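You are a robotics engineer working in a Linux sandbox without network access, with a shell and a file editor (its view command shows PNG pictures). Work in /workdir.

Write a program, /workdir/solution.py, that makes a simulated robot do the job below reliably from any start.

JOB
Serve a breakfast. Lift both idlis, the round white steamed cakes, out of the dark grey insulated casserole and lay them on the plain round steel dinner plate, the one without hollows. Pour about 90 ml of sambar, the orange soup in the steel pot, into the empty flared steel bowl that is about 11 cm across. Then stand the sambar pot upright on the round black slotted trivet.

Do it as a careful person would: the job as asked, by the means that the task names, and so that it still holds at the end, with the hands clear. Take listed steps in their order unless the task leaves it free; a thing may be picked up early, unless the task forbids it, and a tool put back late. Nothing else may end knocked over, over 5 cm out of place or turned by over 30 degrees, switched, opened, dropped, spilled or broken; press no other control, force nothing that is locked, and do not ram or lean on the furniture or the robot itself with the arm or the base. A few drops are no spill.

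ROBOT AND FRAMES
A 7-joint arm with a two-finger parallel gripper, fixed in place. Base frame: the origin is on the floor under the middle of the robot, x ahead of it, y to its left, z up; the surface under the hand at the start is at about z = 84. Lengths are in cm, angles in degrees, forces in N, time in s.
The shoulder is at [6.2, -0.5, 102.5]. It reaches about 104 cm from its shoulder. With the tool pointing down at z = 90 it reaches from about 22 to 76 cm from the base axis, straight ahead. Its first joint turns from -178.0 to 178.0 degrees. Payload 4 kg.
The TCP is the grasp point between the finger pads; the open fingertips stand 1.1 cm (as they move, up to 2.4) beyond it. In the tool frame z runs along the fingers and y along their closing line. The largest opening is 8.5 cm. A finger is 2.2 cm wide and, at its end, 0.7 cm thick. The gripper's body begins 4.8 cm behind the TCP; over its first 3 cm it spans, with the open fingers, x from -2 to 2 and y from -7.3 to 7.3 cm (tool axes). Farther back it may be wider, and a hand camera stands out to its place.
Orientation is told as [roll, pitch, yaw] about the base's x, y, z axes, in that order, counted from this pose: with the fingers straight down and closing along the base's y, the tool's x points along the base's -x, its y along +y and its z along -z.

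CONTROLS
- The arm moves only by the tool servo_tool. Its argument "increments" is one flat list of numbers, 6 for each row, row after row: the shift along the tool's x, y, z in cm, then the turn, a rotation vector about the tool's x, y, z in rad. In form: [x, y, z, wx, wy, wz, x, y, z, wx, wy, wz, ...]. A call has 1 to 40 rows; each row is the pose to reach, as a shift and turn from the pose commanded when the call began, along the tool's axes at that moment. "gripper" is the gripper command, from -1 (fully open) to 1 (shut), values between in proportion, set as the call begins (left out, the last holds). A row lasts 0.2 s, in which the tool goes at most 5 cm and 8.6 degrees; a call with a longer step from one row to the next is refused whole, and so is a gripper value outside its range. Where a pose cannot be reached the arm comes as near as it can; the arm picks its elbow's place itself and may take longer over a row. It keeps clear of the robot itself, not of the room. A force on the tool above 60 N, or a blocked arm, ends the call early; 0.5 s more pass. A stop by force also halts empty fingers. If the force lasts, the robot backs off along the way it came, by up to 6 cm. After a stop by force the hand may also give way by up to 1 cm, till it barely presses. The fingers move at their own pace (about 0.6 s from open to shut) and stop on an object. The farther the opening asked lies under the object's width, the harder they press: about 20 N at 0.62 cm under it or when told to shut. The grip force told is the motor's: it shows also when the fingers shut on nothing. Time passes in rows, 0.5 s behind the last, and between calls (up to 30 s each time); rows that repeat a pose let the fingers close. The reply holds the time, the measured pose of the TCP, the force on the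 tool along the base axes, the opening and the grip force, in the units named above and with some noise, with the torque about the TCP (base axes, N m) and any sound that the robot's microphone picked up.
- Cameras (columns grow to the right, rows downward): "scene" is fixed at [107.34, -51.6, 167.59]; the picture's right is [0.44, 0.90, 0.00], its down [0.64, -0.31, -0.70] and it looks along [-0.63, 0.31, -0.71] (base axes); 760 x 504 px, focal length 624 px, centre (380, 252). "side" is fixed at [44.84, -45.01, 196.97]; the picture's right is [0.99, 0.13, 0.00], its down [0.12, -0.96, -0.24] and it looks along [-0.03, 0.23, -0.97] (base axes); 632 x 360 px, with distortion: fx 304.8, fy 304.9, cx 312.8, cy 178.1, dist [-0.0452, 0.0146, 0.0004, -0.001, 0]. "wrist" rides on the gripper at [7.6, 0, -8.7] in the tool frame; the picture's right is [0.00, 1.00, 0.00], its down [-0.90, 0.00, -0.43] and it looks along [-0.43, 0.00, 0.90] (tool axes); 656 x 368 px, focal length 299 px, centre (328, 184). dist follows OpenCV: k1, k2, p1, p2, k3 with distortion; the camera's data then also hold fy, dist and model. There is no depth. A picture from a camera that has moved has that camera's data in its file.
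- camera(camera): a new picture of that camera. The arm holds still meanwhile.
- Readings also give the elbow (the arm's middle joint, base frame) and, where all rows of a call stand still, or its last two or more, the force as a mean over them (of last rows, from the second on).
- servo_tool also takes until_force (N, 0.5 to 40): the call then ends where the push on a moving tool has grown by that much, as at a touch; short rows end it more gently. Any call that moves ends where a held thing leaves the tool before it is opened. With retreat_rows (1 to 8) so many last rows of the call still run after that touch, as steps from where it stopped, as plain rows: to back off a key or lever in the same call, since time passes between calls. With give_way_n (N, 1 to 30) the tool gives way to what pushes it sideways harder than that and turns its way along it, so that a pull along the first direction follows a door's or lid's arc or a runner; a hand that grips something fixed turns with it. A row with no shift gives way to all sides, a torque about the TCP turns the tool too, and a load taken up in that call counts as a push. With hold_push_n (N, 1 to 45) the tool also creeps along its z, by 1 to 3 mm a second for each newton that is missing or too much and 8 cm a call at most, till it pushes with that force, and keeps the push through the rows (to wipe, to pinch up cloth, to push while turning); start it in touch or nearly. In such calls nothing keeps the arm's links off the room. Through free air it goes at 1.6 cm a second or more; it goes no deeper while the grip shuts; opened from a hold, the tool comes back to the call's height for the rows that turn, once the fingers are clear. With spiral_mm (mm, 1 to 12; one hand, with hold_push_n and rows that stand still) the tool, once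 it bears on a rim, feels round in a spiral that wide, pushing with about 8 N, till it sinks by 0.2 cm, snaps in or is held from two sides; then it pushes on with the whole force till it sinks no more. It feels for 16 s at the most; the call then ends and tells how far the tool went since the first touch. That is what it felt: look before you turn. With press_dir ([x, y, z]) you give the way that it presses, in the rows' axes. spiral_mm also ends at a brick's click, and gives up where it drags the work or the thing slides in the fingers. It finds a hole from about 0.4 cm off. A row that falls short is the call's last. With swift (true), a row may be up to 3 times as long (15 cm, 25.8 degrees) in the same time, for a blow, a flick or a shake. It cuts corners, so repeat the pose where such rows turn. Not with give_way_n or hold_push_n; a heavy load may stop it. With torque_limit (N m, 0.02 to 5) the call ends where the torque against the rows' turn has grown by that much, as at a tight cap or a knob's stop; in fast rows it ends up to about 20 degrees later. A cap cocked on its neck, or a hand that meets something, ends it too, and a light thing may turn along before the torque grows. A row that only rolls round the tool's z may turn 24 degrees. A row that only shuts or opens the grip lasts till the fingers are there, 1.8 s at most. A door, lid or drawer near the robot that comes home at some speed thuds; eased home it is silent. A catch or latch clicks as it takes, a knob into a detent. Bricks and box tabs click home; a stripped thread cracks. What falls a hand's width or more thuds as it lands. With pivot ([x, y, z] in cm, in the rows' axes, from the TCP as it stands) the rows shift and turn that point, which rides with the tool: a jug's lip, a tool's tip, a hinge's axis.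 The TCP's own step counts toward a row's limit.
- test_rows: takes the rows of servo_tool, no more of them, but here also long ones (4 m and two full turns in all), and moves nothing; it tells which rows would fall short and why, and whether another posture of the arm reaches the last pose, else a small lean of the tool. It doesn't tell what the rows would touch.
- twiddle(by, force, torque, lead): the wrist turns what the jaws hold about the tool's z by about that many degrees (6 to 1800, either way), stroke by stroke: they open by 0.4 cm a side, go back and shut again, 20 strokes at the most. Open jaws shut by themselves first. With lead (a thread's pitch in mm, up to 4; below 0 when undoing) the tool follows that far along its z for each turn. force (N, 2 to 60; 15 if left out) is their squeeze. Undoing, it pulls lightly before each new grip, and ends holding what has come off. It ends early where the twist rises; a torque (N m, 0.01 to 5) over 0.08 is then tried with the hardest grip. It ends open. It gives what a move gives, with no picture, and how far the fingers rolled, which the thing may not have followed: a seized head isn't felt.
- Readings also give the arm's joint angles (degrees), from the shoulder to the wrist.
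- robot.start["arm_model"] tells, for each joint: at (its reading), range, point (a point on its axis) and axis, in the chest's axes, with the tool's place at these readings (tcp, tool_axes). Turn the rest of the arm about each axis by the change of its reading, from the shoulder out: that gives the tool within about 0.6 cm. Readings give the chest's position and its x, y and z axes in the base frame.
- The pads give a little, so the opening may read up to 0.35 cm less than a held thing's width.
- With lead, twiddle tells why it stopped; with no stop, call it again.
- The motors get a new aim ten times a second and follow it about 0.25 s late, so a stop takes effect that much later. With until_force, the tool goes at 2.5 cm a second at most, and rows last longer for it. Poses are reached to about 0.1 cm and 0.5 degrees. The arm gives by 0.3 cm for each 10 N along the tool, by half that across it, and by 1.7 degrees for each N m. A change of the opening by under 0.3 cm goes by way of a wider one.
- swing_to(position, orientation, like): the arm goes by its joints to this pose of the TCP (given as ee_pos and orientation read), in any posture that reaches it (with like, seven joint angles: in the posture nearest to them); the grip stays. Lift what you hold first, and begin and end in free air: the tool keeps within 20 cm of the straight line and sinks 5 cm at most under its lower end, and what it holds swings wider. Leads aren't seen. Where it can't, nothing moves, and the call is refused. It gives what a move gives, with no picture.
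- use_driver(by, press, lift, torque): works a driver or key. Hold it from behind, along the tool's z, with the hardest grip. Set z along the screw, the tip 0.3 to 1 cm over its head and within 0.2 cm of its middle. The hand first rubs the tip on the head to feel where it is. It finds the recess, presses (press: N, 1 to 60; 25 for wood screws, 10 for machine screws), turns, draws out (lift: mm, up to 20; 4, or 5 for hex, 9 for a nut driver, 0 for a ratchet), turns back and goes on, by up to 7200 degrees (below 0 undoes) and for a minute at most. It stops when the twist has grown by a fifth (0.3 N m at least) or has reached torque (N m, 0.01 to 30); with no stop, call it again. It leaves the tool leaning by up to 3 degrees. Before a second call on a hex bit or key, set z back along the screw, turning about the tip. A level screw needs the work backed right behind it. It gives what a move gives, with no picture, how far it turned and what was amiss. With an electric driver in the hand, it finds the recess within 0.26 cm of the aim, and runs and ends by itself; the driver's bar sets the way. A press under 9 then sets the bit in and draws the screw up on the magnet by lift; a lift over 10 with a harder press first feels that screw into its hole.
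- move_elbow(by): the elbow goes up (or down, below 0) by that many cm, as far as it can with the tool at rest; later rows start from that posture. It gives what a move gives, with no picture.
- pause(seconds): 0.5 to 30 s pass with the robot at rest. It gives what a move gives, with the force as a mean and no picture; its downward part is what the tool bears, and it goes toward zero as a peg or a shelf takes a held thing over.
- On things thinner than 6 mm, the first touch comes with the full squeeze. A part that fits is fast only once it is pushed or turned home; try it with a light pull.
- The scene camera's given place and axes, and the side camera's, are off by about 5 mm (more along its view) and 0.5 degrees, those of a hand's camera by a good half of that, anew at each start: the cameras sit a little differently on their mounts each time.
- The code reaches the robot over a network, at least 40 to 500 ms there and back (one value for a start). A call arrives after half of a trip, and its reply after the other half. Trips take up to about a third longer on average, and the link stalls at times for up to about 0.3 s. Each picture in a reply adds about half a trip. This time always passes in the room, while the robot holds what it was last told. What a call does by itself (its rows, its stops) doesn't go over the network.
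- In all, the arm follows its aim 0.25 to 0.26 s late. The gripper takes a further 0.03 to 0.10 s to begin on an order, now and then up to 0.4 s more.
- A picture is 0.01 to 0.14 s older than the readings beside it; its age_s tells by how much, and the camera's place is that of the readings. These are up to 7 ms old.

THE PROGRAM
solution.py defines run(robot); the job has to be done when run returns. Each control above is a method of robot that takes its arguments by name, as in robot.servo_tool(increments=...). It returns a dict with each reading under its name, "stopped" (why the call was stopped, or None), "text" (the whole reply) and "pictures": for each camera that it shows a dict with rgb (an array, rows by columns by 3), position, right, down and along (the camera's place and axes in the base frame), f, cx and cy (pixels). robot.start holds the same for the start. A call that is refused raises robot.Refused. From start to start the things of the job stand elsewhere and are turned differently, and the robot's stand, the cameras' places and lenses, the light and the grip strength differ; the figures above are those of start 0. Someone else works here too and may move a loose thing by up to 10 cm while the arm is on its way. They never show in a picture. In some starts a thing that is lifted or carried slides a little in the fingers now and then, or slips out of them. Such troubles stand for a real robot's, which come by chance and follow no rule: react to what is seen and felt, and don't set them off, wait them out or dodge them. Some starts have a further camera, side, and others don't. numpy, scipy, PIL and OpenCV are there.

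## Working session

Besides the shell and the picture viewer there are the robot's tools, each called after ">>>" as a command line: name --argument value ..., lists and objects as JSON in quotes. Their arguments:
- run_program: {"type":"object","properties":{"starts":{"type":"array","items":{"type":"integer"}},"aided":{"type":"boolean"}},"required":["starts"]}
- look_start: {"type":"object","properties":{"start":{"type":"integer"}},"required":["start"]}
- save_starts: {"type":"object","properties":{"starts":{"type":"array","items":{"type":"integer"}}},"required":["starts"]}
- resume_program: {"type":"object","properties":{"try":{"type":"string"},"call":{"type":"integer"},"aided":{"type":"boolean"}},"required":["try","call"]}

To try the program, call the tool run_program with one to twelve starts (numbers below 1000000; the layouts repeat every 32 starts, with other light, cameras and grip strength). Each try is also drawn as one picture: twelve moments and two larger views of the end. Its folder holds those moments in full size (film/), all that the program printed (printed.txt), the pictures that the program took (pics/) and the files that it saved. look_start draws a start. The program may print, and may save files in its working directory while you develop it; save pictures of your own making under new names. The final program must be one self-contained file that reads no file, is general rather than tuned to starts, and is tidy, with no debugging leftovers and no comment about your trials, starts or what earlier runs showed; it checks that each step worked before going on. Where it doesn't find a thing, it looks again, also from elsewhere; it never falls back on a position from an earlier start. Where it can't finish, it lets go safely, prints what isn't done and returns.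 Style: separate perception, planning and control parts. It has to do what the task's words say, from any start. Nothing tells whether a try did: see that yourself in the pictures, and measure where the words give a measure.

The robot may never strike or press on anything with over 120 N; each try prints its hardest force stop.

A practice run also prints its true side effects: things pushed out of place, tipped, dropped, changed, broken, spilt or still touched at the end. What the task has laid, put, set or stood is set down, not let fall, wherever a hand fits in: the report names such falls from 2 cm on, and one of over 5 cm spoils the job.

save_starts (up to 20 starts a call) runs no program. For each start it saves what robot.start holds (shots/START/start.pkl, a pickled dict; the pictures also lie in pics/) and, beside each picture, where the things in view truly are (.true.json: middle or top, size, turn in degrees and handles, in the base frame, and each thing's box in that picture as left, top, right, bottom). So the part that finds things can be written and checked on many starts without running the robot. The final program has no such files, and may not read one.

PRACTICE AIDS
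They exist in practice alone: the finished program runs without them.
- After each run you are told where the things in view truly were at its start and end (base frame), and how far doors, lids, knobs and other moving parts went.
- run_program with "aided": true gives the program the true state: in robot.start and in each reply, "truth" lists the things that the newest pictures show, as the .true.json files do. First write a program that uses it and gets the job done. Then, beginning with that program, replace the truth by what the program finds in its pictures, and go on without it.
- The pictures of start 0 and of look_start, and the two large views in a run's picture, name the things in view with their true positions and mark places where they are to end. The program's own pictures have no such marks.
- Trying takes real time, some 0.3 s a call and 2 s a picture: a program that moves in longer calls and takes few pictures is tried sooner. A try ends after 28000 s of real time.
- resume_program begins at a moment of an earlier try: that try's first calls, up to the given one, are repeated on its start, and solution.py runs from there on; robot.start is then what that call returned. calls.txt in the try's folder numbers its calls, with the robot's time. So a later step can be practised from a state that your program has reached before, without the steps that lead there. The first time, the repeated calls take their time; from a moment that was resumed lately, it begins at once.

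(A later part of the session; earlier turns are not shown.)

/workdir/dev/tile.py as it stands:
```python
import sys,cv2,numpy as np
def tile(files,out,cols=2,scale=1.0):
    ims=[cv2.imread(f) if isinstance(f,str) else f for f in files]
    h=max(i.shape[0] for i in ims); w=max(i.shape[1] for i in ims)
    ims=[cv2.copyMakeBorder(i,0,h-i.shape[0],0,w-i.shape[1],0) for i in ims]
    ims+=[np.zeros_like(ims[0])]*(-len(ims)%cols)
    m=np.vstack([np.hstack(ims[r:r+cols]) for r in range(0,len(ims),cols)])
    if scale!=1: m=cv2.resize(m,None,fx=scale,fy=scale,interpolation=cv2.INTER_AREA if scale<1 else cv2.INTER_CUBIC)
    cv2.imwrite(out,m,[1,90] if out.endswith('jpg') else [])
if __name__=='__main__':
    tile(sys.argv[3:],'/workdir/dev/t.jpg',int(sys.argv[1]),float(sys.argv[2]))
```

```bash
cd /workdir && sed -n 830,1182p solution.py
```

```text
    def __init__(self, arm, counter):
        self.arm, self.counter, self.places = arm, counter, counter.places
        self.offsets = []       # the places of the idlis on the plate, from its centre
        self.gripping = False

    @property
    def laid(self):
        return [self.places["plate"] + offset for offset in self.offsets]

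    def idlis_in(self, kind, expected):
        """The idlis in a vessel; its steel may glare, so it looks from other sides while it sees too few."""
        floor, picture, idlis = SHAPES[kind].floor, self.counter.look_at(kind), []
        least = 0.62 if kind == "plate" else 0.72
        for view in (*SLANTED_VIEWS, None):
            found = find_idlis(picture, self.places[kind], self.WITHIN, floor, least)
            idlis += [xy for xy in found if is_another_idli(xy, idlis)]
            if len(idlis) >= expected or view is None:
                return idlis[:IDLI_COUNT]
            self.arm.travel(viewpoint(above(self.places[kind], floor), 30.0, *view))
            picture = self.arm.picture()

    def stray_idlis(self):
        """The idlis that lie about on the way from the casserole to the plate."""
        casserole, plate = self.places["casserole"], self.places["plate"]
        vessels = [(place, self.WITHIN if kind == "plate" else SHAPES[kind].radius)
                   for kind, place in self.places.items() if kind != "trivet"]
        for share, spin in ((0.6, 0.0), (0.9, 30.0), (0.4, -30.0)):
            centre = casserole + (plate - casserole) * share
            self.arm.travel(viewpoint(above(centre, 0.0), 36.0, spin))
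            found = [xy for xy in find_idlis(self.arm.picture(), centre, 20.0, 0.0, least=0.78)
                     if all(gap(xy, place) > radius for place, radius in vessels)]
            if found:
                return found
        return []

    def holds(self):
        """Whether a lifted idli is still in the hand: the fingers press on it, or its weight shows."""
        return self.arm.reply["finger_force"] > 0.9 or self.arm.weigh(8.0) > IDLI_WEIGHT / 2

    def pick(self, xy, others):
        """Grips the idli at xy and lifts it; false if it wasn't there or didn't come along."""
        floor, pose = floor_at(xy, self.places), idli_hand_pose(xy, self.places, others)
        if pose is None:
            return False
        self.arm.travel(raised(pose, TRAVEL_HEIGHT))
        self.arm.grip(MAX_OPENING)
        for height in (floor + 6.5, pose.p[2] - COUNTER_Z):
            seen = find_idlis(self.arm.picture(), xy, 1.8, floor, least=0.65)
            if not (seen and self.arm.feel(raised(Pose(above(seen[0], 0.0), pose.R), height))):
                return False
        self.arm.grip(self.OPENING)
        self.gripping = True
        return self.arm.rise(speed=CARRY_SPEED) and self.holds()

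    def lay(self):
        """Lays the idli in the hand on the plate; false if it was lost on the way."""
        for _ in range(4):
            pose = idli_hand_pose(spot_on_plate(self.places["plate"], self.laid), self.places, self.laid)
            if pose is None:
                raise Unfinished("the hand has no room over the plate")
            if not (self.arm.move(raised(pose, TRAVEL_HEIGHT), speed=1.5 * CARRY_SPEED) and self.holds()):
                return False
            off = self.counter.spot("plate", self.arm.picture(), least=0.3)
            if off < 1.2 or (off == np.inf and not self.counter.has_moved("plate")):
                break
        if not (self.arm.move(raised(pose, PLATE.floor + 6.0), speed=CARRY_SPEED) and self.holds()):
            return False
        self.arm.feel(pose.shifted(0.15 * UP))
        self.offsets.append(pose.p[:2] - self.places["plate"])
        self.let_go()
        return True

    def let_go(self):
        self.arm.grip(MAX_OPENING - 0.5)
        self.gripping = False

    def put_down(self):
        """Opens the fingers; an idli that is still in them is first laid on whatever is under it."""
        if self.gripping:
            if self.holds():
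                self.arm.feel(raised(self.arm.pose, floor_at(self.arm.pose.p, self.places) + IDLI_GRIP_HEIGHT))
            self.let_go()

    def serve(self):
        """Goes on till the plate shows both idlis; one that falls onto it is taken up again and laid down."""
        self.counter.look_at("plate")
        fallen = []
        for _ in range(4 * IDLI_COUNT):
            missing = max(IDLI_COUNT - len(self.offsets), 1)
            waiting = fallen or self.idlis_in("casserole", missing) or self.stray_idlis()
            if not waiting:
                break
            waiting.sort(key=lambda xy: gap(xy, SHOULDER))
            lost = self.pick(waiting[0], waiting[1:] + self.laid) and not self.lay()
            self.put_down()
            self.arm.rise(speed=CARRY_SPEED)
            seen = self.idlis_in("plate", len(self.offsets) + lost)
            fallen = [xy for xy in seen if lost and is_another_idli(xy, self.laid)]
            if not fallen and len(seen) >= len(self.offsets):
                self.offsets = [xy - self.places["plate"] for xy in seen]
                if len(seen) == IDLI_COUNT:
                    return
        if waiting or len(self.offsets) < IDLI_COUNT:
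            raise Unfinished("an idli is missing from the plate")


class PotHandler:
    """Carries and tips the pot by its wall, and watches how it sits in the fingers."""

    OPENING = 4.25
    LONGEST_SLIDE = 1.4     # after a longer one it takes a new hold
    MOST_SLIP = np.array([4.5, 1.0, 10.0, 12.0, 12.0])
    THINNEST_HOLD = 0.4     # the flat pads stand farther apart than this on the curved wall
    BORNE = 3.0             # with less load than this, something else bears the pot
    MOST_LOAD = 25.0
    DRY_TILT = 42.0         # nothing runs out yet
    STEEPEST_TILT = 72.0

    def __init__(self, arm, counter):
        self.arm, self.counter, self.places = arm, counter, counter.places
        self.holding = False
        self.home = None            # where it was last picked up
        self.slip = np.zeros(5)     # how it sits in the fingers, as slipped_by counts it
        self.first_slip = None      # the same as the fingers shut
        self.first_seen = None      # what the hand camera showed of that
        self.served = 0.0           # None while the weighing of a pour is unfinished

    @property
    def grip(self):
        shifts, turns = slipped_by(self.slip[None])
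        return pot_grip() @ Pose(shifts[0], turns[0])

    @property
    def pose(self):
        return self.arm.pose @ self.grip

    def hand_for(self, pot):
        return pot @ self.grip.inverse()

    def base_at(self, xy):
        """The height of what the pot stands on at xy."""
        return floor_at(xy, {"trivet": self.places["trivet"]})

    def move(self, *pots, speed=CARRY_SPEED, **options):
        """Takes the pot through these poses; false if it was stopped."""
        arrived = self.arm.move(*map(self.hand_for, pots), speed=speed, **options)
        doubtful = not arrived or self.arm.width < self.THINNEST_HOLD
        if doubtful and self.arm.weigh(1.0) < self.BORNE and self.arm.width < self.THINNEST_HOLD:
            self.let_go()
            raise Disturbed("the pot slipped out")
        return arrived

    def seen_slip(self):
        _, change = fit_held_pot(self.arm.picture(), self.arm.pose @ pot_grip(), self.first_seen, self.slip[0])
        return np.clip(self.first_slip + change, -self.MOST_SLIP, self.MOST_SLIP)

    def check_hold(self):
        """Notes how the pot sits in the fingers now, and that it hasn't slid too far to go on."""
        self.slip = self.seen_slip()
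        if self.slip[0] > self.LONGEST_SLIDE or np.abs(self.slip[2:4]).max() > 8.0:
            raise Disturbed("the pot slid in the fingers")

    def advance(self, *pots, until_force=TOUCH_FORCE):
        """Takes the pot on by feel and sees that it still sits well; one stop may be a mere jolt."""
        for _ in range(2):
            arrived = self.move(*pots, until_force=until_force)
            self.check_hold()
            if arrived:
                return
        raise Disturbed("the pot met something")

    def pick_up(self, liked_facing):
        """Grips the pot's wall from above and lifts it a little."""
        xy, base = self.places["pot"], self.base_at(self.places["pot"])
        facing = standing_facing(xy, base, self.places, liked_facing)
        if facing is None:
            raise Unfinished("the pot is out of reach")
        hand = standing_pot(xy, facing, base) @ pot_grip().inverse()
        self.arm.travel(drawn_back(hand))
        self.arm.grip(self.OPENING)
        if not find_near("pot", self.arm.picture(), xy, 1.8, 0.3, base):
            raise Disturbed("the pot has moved")
        if not self.arm.feel(hand):
            self.let_go()
            raise Disturbed("the fingers met the pot's rim")
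        self.arm.grip(0.0)
        self.holding, self.home = True, xy
        score, seen = fit_held_pot(self.arm.picture(), self.arm.pose @ pot_grip(), np.zeros(5), 0.0)
        if not (self.THINNEST_HOLD < self.arm.width < 2.0 and score > 100.0 and abs(seen[0]) < 1.6):
            self.let_go()
            raise Disturbed("the fingers missed the pot's wall")
        # The pot still stands level, so only the twist is real; the rest is the camera's own error.
        self.slip = seen * [0.0, 0.0, 0.0, 0.0, 0.8]
        self.first_slip, self.first_seen = self.slip, seen
        self.advance(self.pose.shifted(POT_CLEARANCE * UP), until_force=self.MOST_LOAD)

    def carry(self, xy, facing, goal):
        """Carries the pot level and low to xy, and watches that the thing it goes to stays in its place."""
        last = False
        while not last:
            pots, last = carrying_leg(self.pose, xy, facing, self.places)
            if self.counter.has_moved(goal):
                raise Disturbed(f"the {goal} has moved")
            self.advance(*pots)

    def let_go(self):
        self.holding, self.places["pot"] = False, self.pose.p[:2]
        self.arm.grip(self.OPENING)
        self.arm.move(stretched(drawn_back(self.arm.pose)), speed=CARRY_SPEED)
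        self.arm.grip(MAX_OPENING)

    def lower(self, xy, facing, base):
        """Stands the pot on what lies at this height under it, and lets go once that bears it."""
        self.move(standing_pot(xy, facing, base + 1.2))
        self.arm.move(self.hand_for(standing_pot(xy, facing, base - 1.5)), speed=0.8, until_force=TOUCH_FORCE)
        for _ in range(12):
            if self.arm.weigh(0.5) < self.BORNE:
                break
            self.arm.move(self.arm.pose.shifted(-0.2 * UP))
        self.let_go()

    def stands(self):
        """Whether the pot in the hand rests level on the counter or the trivet."""
        low = self.pose.p[2] < COUNTER_Z + self.base_at(self.pose.p) + POT_CLEARANCE
        return low and self.pose.tilt < 8.0 and self.arm.weigh(1.0) < self.BORNE

    def put_down(self):
        """Stands the pot on the nearest free part of the counter, if it is in the hand."""
        if self.holding and self.stands():
            self.let_go()
        if not self.holding:
            return
        places, facing = self.places, bearing(self.pose.R[:, 0])
        with suppress(Disturbed):
            self.move(hovering(standing_pot(self.pose.p, facing, 0.0), places))
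            spot, last = free_spot(self.pose.p[:2], self.home, places), False
            while not last:
                pots, last = carrying_leg(self.pose, spot, facing, places)
                last = not self.move(*pots, until_force=TOUCH_FORCE) or last
                self.slip = self.seen_slip()
            self.lower(self.pose.p[:2], facing, self.base_at(self.pose.p))

    def tipping_poses(self, facing, tilt):
        """The pot's poses at the bowl, on the way from its present tilt to this one."""
        count = int(np.ceil(abs(tilt - self.pose.tilt) / 14.0))
        return [pouring_pose(self.places, facing, step) for step in np.linspace(self.pose.tilt, tilt, count + 1)[1:]]

    def meter(self, facing):
        """Tips the pot on in ever smaller steps, till it has lost the weight of the missing soup."""
        wanted, gauge = SERVING_ML - self.served, PourGauge()
        full, steepest, self.served = self.arm.weigh(50.0), self.pose.tilt, None
        while gauge.poured < wanted - 5.0:
            tilt = steepest + np.clip(0.65 * (wanted - gauge.poured) / ML_PER_DEGREE, 0.2, 1.2)
            if tilt > self.STEEPEST_TILT:
                raise Unfinished("no more sambar runs out of the pot")
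            if not self.move(pouring_pose(self.places, facing, tilt), speed=1.0):
                raise Disturbed("the pot met something")
            slide = self.seen_slip()[0]
            if abs(slide - self.slip[0]) > 0.5:
                self.slip = np.array([slide, *self.slip[1:]])
            if slide > self.LONGEST_SLIDE + 0.5:
                raise Disturbed("the pot slid in the fingers")
            self.arm.weigh(3.0)
            gauge.tipped(max(self.pose.tilt - steepest, 0.0))
            steepest = max(self.pose.tilt, steepest)
            gauge.weighed(full - self.arm.weigh(4.0), 4.0)
            if gauge.poured > 8.0:
                gauge.weighed(full - self.arm.weigh(15.0), 15.0)
        self.served = SERVING_ML - wanted + gauge.poured

    def pour(self, facings):
        places = self.places
        for facing in facings:
            if self.arm.reaches([self.hand_for(pouring_pose(places, facing, tilt)) for tilt in (0, 20, 40, 58)]):
                break
        else:
            raise Unfinished("the arm can't pour where the bowl stands")
        self.carry(pouring_pose(places, facing, 0.0).p[:2], facing, "bowl")
        if self.counter.has_moved("bowl"):
            raise Disturbed("the bowl has moved")
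        try:
            for pot in self.tipping_poses(facing, self.DRY_TILT):
                self.advance(pot)
            self.meter(facing)
        finally:
            if self.holding and not self.stands():
                self.move(*self.tipping_poses(facing, 0.0))
        self.check_hold()

    def stand_on_trivet(self):
        places = self.places
        facing = standing_facing(places["trivet"], TRIVET.height, places, azimuth(places["trivet"]) + 90.0)
        if facing is None:
            raise Unfinished("the trivet is out of reach")
        self.carry(places["trivet"], facing, "trivet")
        self.lower(places["trivet"], facing, TRIVET.height)


# ----------------------------------------------------------------------------------------------
# The job
# ----------------------------------------------------------------------------------------------

def serve_sambar(counter, pot, to_do):
    """Pours the serving and stands the pot on the trivet; after a disturbance it looks and goes on."""
    places = counter.places
    counter.overlook((counter.place_of("pot") + counter.place_of("bowl")) / 2 + [8.0, 0.0])
    for _ in range(12):
        if gap(places["pot"], counter.place_of("trivet")) > POT_WALL_RADIUS + TRIVET.radius:
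            counter.look_at("trivet")
        seen = counter.soup_served()
        if pot.served is None or abs(seen - pot.served) > 30.0:
            pot.served = seen
        short = pot.served < SERVING_ML - 12.0
        to_do["pouring about 90 ml of sambar"] = abs(pot.served - SERVING_ML) > 20.0
        counter.spot("trivet", counter.look_at("pot"))
        if not short and gap(places["pot"], places["trivet"]) < 3.0:
            print(f"The bowl holds {pot.served:.0f} ml by weight, {seen:.0f} ml by its level.")
            return
        try:
            facings = pouring_facings(places) if short else [azimuth(places["bowl"]) + 90.0]
            if not facings:
                raise Unfinished("the bowl is out of reach")
            pot.pick_up(facings[0] - azimuth(places["bowl"]) + azimuth(places["pot"]))
            if short:
                pot.pour(facings)
            pot.stand_on_trivet()
        except Disturbed as trouble:
            print(f"Going on after a disturbance: {trouble}.")
            pot.put_down()
    raise Unfinished("it was disturbed too often")


def run(robot):
    arm = Arm(robot)
    counter = Counter(arm)
    idlis, pot = IdliServer(arm, counter), PotHandler(arm, counter)
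    to_do = {"laying both idlis on the plate": True, "pouring about 90 ml of sambar": True,
             "standing the pot on the trivet": True}
    try:
        arm.swing(hand_pose(above(SHOULDER[:2] + 45.0 * heading(-30.0)[:2], 32.0)))
        idlis.serve()
        to_do["laying both idlis on the plate"] = False
        serve_sambar(counter, pot, to_do)
        to_do["standing the pot on the trivet"] = False
    except (Unfinished, robot.Refused) as reason:
        print(f"Stopping: {reason}.")
    with suppress(robot.Refused):
        pot.put_down()
        idlis.put_down()
        arm.rise(2 * TRAVEL_HEIGHT)
    left = [step for step, undone in to_do.items() if undone]
    print(f"Not done: {'; '.join(left)}." if left else "The breakfast is served.")
```

```bash
cd /workdir && cat dev/ends.py && python3 dev/ends.py 'runs/029_*' && cmp solution.py dev/final_candidate.py && echo SAME; for d in runs/029_*; do echo $d; cat $d/printed.txt; done
```

```text
import glob,sys,cv2,numpy as np
rows=[]
for d in sorted(glob.glob(sys.argv[1])):
    end=cv2.imread(sorted(glob.glob(d+'/film/*.png'))[-1]); W=sorted(glob.glob(d+'/pics/*_wrist.png'))
    bowl=cv2.imread(W[-5])[40:330,160:500] if len(W)>5 else np.zeros((10,10,3),np.uint8)
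    a=cv2.resize(end,(330,220),interpolation=cv2.INTER_AREA); b=cv2.resize(bowl,(200,220*200//258*0+220),interpolation=cv2.INTER_AREA)
    im=np.hstack([a,b]); cv2.putText(im,d.split('start')[-1],(4,18),0,.6,(0,255,0),2); rows.append(im)
while len(rows)%3: rows.append(rows[0]*0)
cv2.imwrite('/workdir/dev/t.jpg',np.vstack([np.hstack(rows[i:i+3]) for i in range(0,len(rows),3)]))
SAME
runs/029_start32402
The bowl holds 95 ml by weight, 93 ml by its level.
The breakfast is served.
runs/029_start32435
The bowl holds 87 ml by weight, 91 ml by its level.
The breakfast is served.
runs/029_start32468
The bowl holds 89 ml by weight, 93 ml by its level.
The breakfast is served.
runs/029_start32501
Going on after a disturbance: the pot slid in the fingers.
The bowl holds 88 ml by weight, 94 ml by its level.
The breakfast is served.
runs/029_start32536
Going on after a disturbance: the pot slid in the fingers.
The bowl holds 88 ml by weight, 90 ml by its level.
The breakfast is served.
runs/029_start32571
The bowl holds 88 ml by weight, 97 ml by its level.
The breakfast is served.
```

View /workdir/dev/t.jpg

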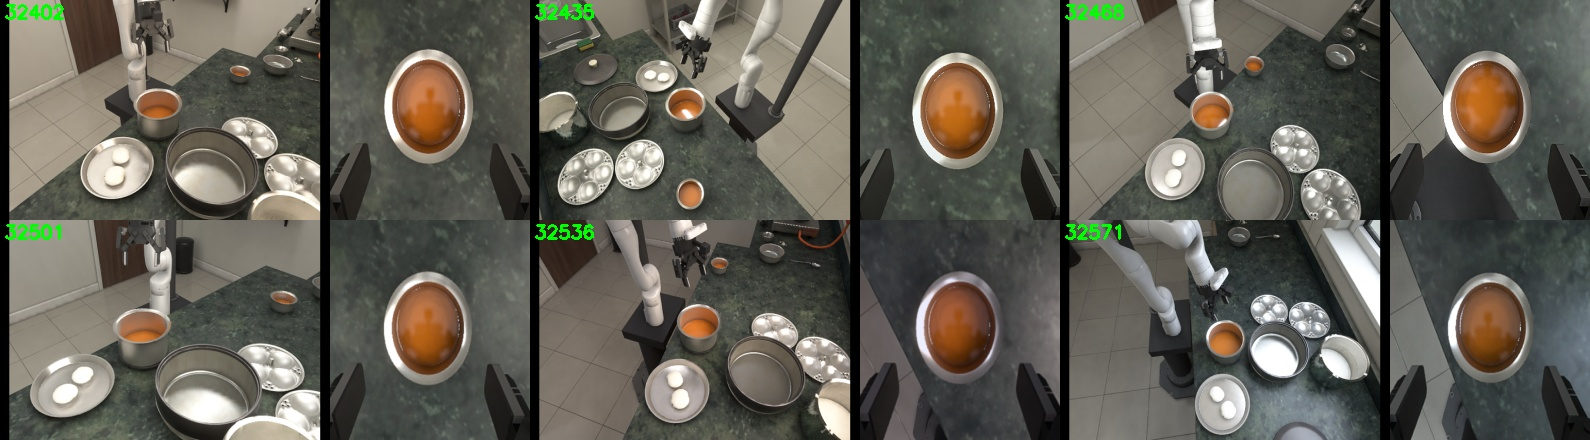

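```bash
cd /workdir && for s in 32501 32536; do echo == $s; ls runs/029_start$s; sed -n 70,190p runs/029_start$s/calls.txt | cut -c1-110 | awk '{printf "%s | ", $0} NR%3==0 {print ""}'; echo; done
```

```text
== 32501
calls.txt
film
film.png
pics
printed.txt
solution.py
70 254.3 s camera | 71 258.9 s servo_tool | 72 260.8 s servo_tool | 
73 261.2 s camera | 74 268.4 s servo_tool | 75 270.4 s servo_tool | 
76 270.8 s camera | 77 274.1 s servo_tool | 78 274.6 s camera | 
79 275.8 s test_rows | 80 276.1 s camera | 81 281.9 s servo_tool | 
82 282.4 s camera | 83 283.6 s camera | 84 289.2 s servo_tool | 
85 289.6 s camera | 86 290.8 s camera | 87 291.6 s camera | 
88 297.4 s servo_tool | 89 297.8 s camera | 90 299.1 s camera | 
91 300.0 s camera | 92 303.5 s servo_tool | 93 303.9 s camera | 
94 308.1 s servo_tool | 95 308.5 s camera | 96 312.4 s servo_tool | 
97 312.8 s camera | 98 324.5 s pause | 99 335.4 s pause | 
100 346.3 s pause | 101 357.2 s pause | 102 368.1 s pause | 
103 371.0 s servo_tool | 104 371.5 s camera | 105 376.3 s pause | 
106 381.2 s pause | 107 383.6 s servo_tool | 108 384.1 s camera | 
109 388.8 s pause | 110 393.8 s pause | 111 396.2 s servo_tool | 
112 396.6 s camera | 113 401.4 s pause | 114 406.4 s pause | 
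115 408.8 s servo_tool | 116 409.2 s camera | 117 414.0 s pause | 
118 419.0 s pause | 119 421.3 s servo_tool | 120 421.9 s camera | 
121 426.6 s pause | 122 431.7 s pause | 123 434.1 s servo_tool | 
124 434.5 s camera | 125 439.4 s pause | 126 444.3 s pause | 
127 446.7 s servo_tool | 128 447.1 s camera | 129 451.9 s pause | 
130 456.8 s pause | 131 459.2 s servo_tool | 132 459.8 s camera | 
133 464.7 s pause | 134 469.6 s pause | 135 472.2 s servo_tool | 
136 472.6 s camera | 137 477.4 s pause | 138 482.5 s pause | 
139 490.9 s pause | 140 499.3 s pause | 141 501.5 s servo_tool | 
142 501.9 s camera | 143 506.8 s pause | 144 511.8 s pause | 
145 520.3 s pause | 146 528.7 s pause | 147 530.8 s servo_tool | 
148 531.3 s camera | 149 536.1 s pause | 150 541.0 s pause | 
151 549.5 s pause | 152 558.0 s pause | 153 564.4 s servo_tool | 
154 564.8 s camera | 155 566.0 s camera | 156 575.2 s servo_tool | 
157 575.8 s camera | 158 577.0 s camera | 159 584.3 s servo_tool | 
160 584.8 s camera | 161 586.1 s camera | 162 593.3 s servo_tool | 
163 593.8 s camera | 164 595.0 s camera | 165 602.0 s servo_tool | 
166 602.5 s camera | 167 603.9 s camera | 168 610.3 s servo_tool | 
169 610.7 s camera | 170 613.7 s servo_tool | 171 617.1 s servo_tool | 
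172 618.6 s pause | 173 620.7 s servo_tool | 174 622.2 s pause | 
175 624.3 s servo_tool | 176 625.8 s pause | 177 628.5 s servo_tool | 
178 631.9 s servo_tool | 179 633.8 s servo_tool | 180 642.7 s servo_tool | 
181 643.2 s camera | 182 647.2 s servo_tool | 183 647.6 s camera | 
184 652.4 s servo_tool | 185 652.8 s camera | 186 657.8 s servo_tool | 
187 658.2 s camera | 188 666.2 s servo_tool | 189 666.6 s camera | 
190 671.0 s servo_tool | 
== 32536
calls.txt
film
film.png
pics
printed.txt
solution.py
70 196.6 s servo_tool | 71 198.3 s servo_tool | 72 202.3 s servo_tool | 
73 202.5 s camera | 74 210.2 s servo_tool | 75 210.4 s camera | 
76 214.6 s servo_tool | 77 214.8 s camera | 78 219.1 s servo_tool | 
79 220.9 s servo_tool | 80 221.1 s camera | 81 227.9 s servo_tool | 
82 229.5 s servo_tool | 83 229.7 s camera | 84 232.8 s servo_tool | 
85 233.0 s camera | 86 233.9 s test_rows | 87 234.2 s camera | 
88 234.6 s camera | 89 241.4 s servo_tool | 90 241.6 s camera | 
91 242.6 s camera | 92 245.8 s servo_tool | 93 246.1 s camera | 
94 249.9 s servo_tool | 95 250.1 s camera | 96 253.9 s servo_tool | 
97 254.1 s camera | 98 265.6 s pause | 99 276.4 s pause | 
100 287.1 s pause | 101 297.8 s pause | 102 308.6 s pause | 
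103 311.1 s servo_tool | 104 311.3 s camera | 105 315.8 s pause | 
106 320.5 s pause | 107 322.7 s servo_tool | 108 322.9 s camera | 
109 327.3 s pause | 110 332.0 s pause | 111 334.2 s servo_tool | 
112 334.4 s camera | 113 339.0 s pause | 114 343.7 s pause | 
115 345.9 s servo_tool | 116 346.1 s camera | 117 350.7 s pause | 
118 355.5 s pause | 119 357.6 s servo_tool | 120 357.8 s camera | 
121 362.4 s pause | 122 367.1 s pause | 123 369.3 s servo_tool | 
124 369.5 s camera | 125 374.0 s pause | 126 378.7 s pause | 
127 387.0 s pause | 128 395.2 s pause | 129 397.3 s servo_tool | 
130 397.5 s camera | 131 402.2 s pause | 132 406.9 s pause | 
133 415.2 s pause | 134 423.4 s pause | 135 425.3 s servo_tool | 
136 425.5 s camera | 137 430.5 s pause | 138 435.2 s pause | 
139 443.4 s pause | 140 451.6 s pause | 141 453.6 s servo_tool | 
142 453.8 s camera | 143 458.4 s pause | 144 463.1 s pause | 
145 471.3 s pause | 146 479.6 s pause | 147 481.5 s servo_tool | 
148 481.7 s camera | 149 486.3 s pause | 150 491.1 s pause | 
151 499.3 s pause | 152 507.5 s pause | 153 513.7 s servo_tool | 
154 513.9 s camera | 155 514.9 s camera | 156 522.2 s servo_tool | 
157 522.4 s camera | 158 523.5 s camera | 159 530.5 s servo_tool | 
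160 530.7 s camera | 161 531.8 s camera | 162 539.4 s servo_tool | 
163 539.6 s camera | 164 540.8 s camera | 165 547.3 s servo_tool | 
166 547.5 s camera | 167 550.2 s servo_tool | 168 552.9 s servo_tool | 
169 554.1 s pause | 170 556.0 s servo_tool | 171 557.2 s pause | 
172 559.2 s servo_tool | 173 560.4 s pause | 174 562.8 s servo_tool | 
175 566.0 s servo_tool | 176 567.7 s servo_tool | 177 575.5 s servo_tool | 
178 575.7 s camera | 179 579.4 s servo_tool | 180 579.7 s camera | 
181 584.0 s servo_tool | 182 584.2 s camera | 183 589.1 s servo_tool | 
184 589.3 s camera | 185 596.0 s servo_tool | 186 596.2 s camera | 
187 600.3 s servo_tool | 
```

```bash
cd /workdir && ls runs/029_start32501/pics | grep png | tr '\n' ' '; echo; ls runs/029_start32536/pics | grep png | tr '\n' ' '; cat dev/pics.py
```

```text
000_scene.png 000_side.png 000_wrist.png 006_wrist.png 010_wrist.png 014_wrist.png 017_wrist.png 026_wrist.png 037_wrist.png 040_wrist.png 044_wrist.png 047_wrist.png 056_wrist.png 063_wrist.png 067_wrist.png 070_wrist.png 072_wrist.png 075_wrist.png 079_wrist.png 083_wrist.png 086_wrist.png 093_wrist.png 096_wrist.png 098_wrist.png 101_wrist.png 105_wrist.png 107_wrist.png 110_scene.png 112_wrist.png 113_scene.png 115_wrist.png 116_scene.png 117_side.png 119_wrist.png 120_scene.png 121_side.png 123_wrist.png 125_wrist.png 127_wrist.png 137_wrist.png 141_wrist.png 146_wrist.png 150_wrist.png 155_wrist.png 159_wrist.png 164_wrist.png 168_wrist.png 173_wrist.png 180_wrist.png 187_wrist.png 194_wrist.png 195_scene.png 197_wrist.png 198_scene.png 200_wrist.png 201_scene.png 203_wrist.png 204_scene.png 206_wrist.png 207_scene.png 209_wrist.png 222_wrist.png 224_wrist.png 226_wrist.png 228_wrist.png 230_wrist.png 
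000_scene.png 000_side.png 000_wrist.png 004_wrist.png 007_wrist.png 011_wrist.png 014_wrist.png 021_wrist.png 029_wrist.png 032_wrist.png 034_wrist.png 038_wrist.png 041_wrist.png 048_wrist.png 056_wrist.png 059_wrist.png 062_wrist.png 065_wrist.png 067_wrist.png 071_wrist.png 075_wrist.png 077_wrist.png 079_scene.png 080_side.png 082_wrist.png 083_scene.png 084_side.png 087_wrist.png 094_wrist.png 097_wrist.png 099_wrist.png 102_wrist.png 106_wrist.png 108_wrist.png 110_scene.png 111_side.png 113_wrist.png 114_scene.png 116_wrist.png 118_wrist.png 120_wrist.png 130_wrist.png 134_wrist.png 139_wrist.png 144_wrist.png 148_wrist.png 153_wrist.png 160_wrist.png 167_wrist.png 174_wrist.png 181_wrist.png 188_wrist.png 189_scene.png 191_wrist.png 192_scene.png 194_wrist.png 195_scene.png 197_wrist.png 198_scene.png 200_wrist.png 213_wrist.png 215_wrist.png 217_wrist.png 219_wrist.png 221_wrist.png import gzip,pickle,sys,cv2,glob
sys.path.insert(0,'/workdir/dev')
from tile import tile
# usage: pics.py cols scale run:idx,idx run:a-b ...
ims=[]
for a in sys.argv[3:]:
    r,ix=a.split(':'); d=glob.glob(f'/workdir/runs/{r}*')[0] if not glob.glob(f'/workdir/runs/{r}') else f'/workdir/runs/{r}'
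    L=pickle.load(gzip.open(d+'/log.pkl.gz','rb')); I=[]
    for p in ix.split(','):
        I+= list(range(int(p.split('-')[0]),min(int(p.split('-')[1])+1,len(L)))) if '-' in p else [int(p)]
    for i in I:
        t,c,rep,m=L[i]; im=rep['pictures'][c]['rgb'][:,:,::-1].copy()
        cv2.putText(im,f"{r} {i} {t[8:50]}",(5,20),0,.6,(0,255,0),2); ims.append(im)
tile(ims,'/workdir/dev/t.jpg',int(sys.argv[1]),float(sys.argv[2]))
```

```bash
cd /workdir && python3 - <<'E'
import cv2,numpy as np
def row(s,ix):
    out=[]
    for i in ix:
        im=cv2.imread(f'runs/029_start{s}/pics/{i:03d}_wrist.png'); im=cv2.resize(im,(420,236),interpolation=cv2.INTER_AREA)
        cv2.putText(im,f'{s} {i}',(4,18),0,.6,(0,255,0),2); out.append(im)
    return np.hstack(out)
cv2.imwrite('dev/t.jpg',np.vstack([row(32501,[75,79,83,86]),row(32501,[93,105,107,209]),row(32536,[75,77,82,87]),row(32536,[94,106,108,200])]))
E
```

```text
(no output)
```

View /workdir/dev/t.jpg

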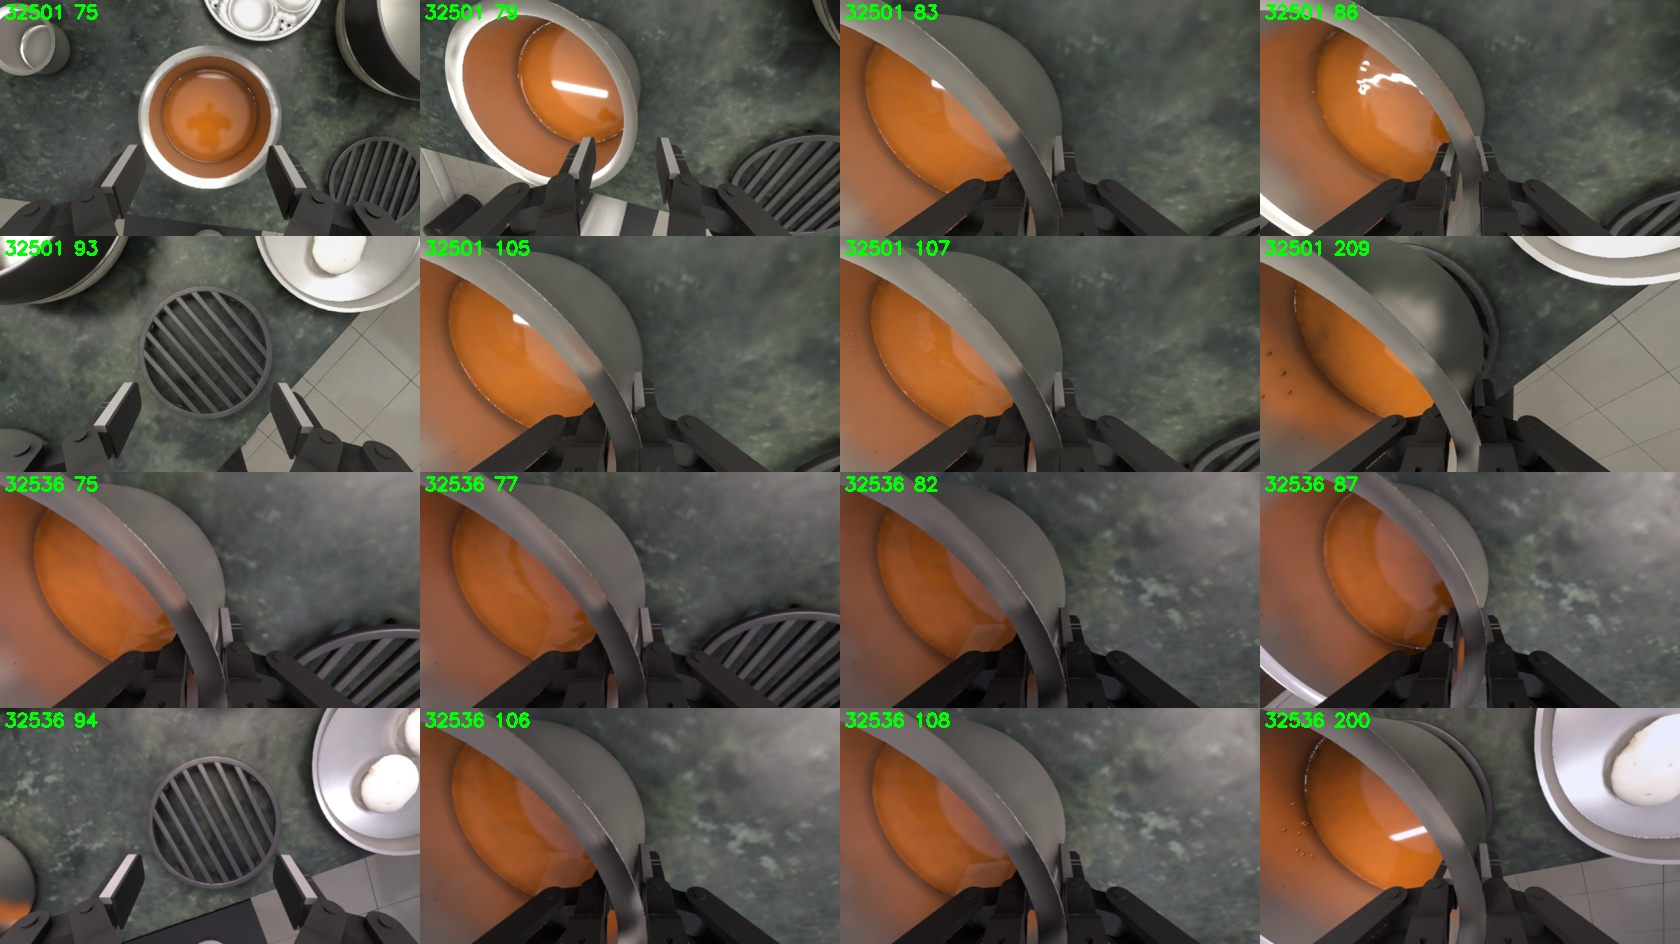

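```bash
cd /workdir && for d in runs/025_* runs/026_* runs/027_* runs/029_*; do cmp -s solution.py $d/solution.py && echo -n "same " || echo -n "DIFF($d) "; done; echo; cat runs/02[5679]_*/printed.txt | sed -E 's/[0-9]+ ml by weight, [0-9]+/N/' | sort | uniq -c; cat runs/02[5679]_*/printed.txt | grep -oE '[0-9]+ ml by weight' | sort -n | sed -n '1p;$p'; cat runs/02[5679]_*/printed.txt | grep -oE '[0-9]+ ml by its' | sort -n | sed -n '1p;$p'; grep -l disturbance runs/02[5679]_*/printed.txt
```

```text
same same same same same same same same same same same same same same same same same same same same same same same same same same same same same same same same 
      1 Going on after a disturbance: the pot met something.
      2 Going on after a disturbance: the pot slid in the fingers.
     32 The bowl holds N ml by its level.
     32 The breakfast is served.
85 ml by weight
102 ml by weight
84 ml by its
103 ml by its
runs/027_start32036/printed.txt
runs/029_start32501/printed.txt
runs/029_start32536/printed.txt
```

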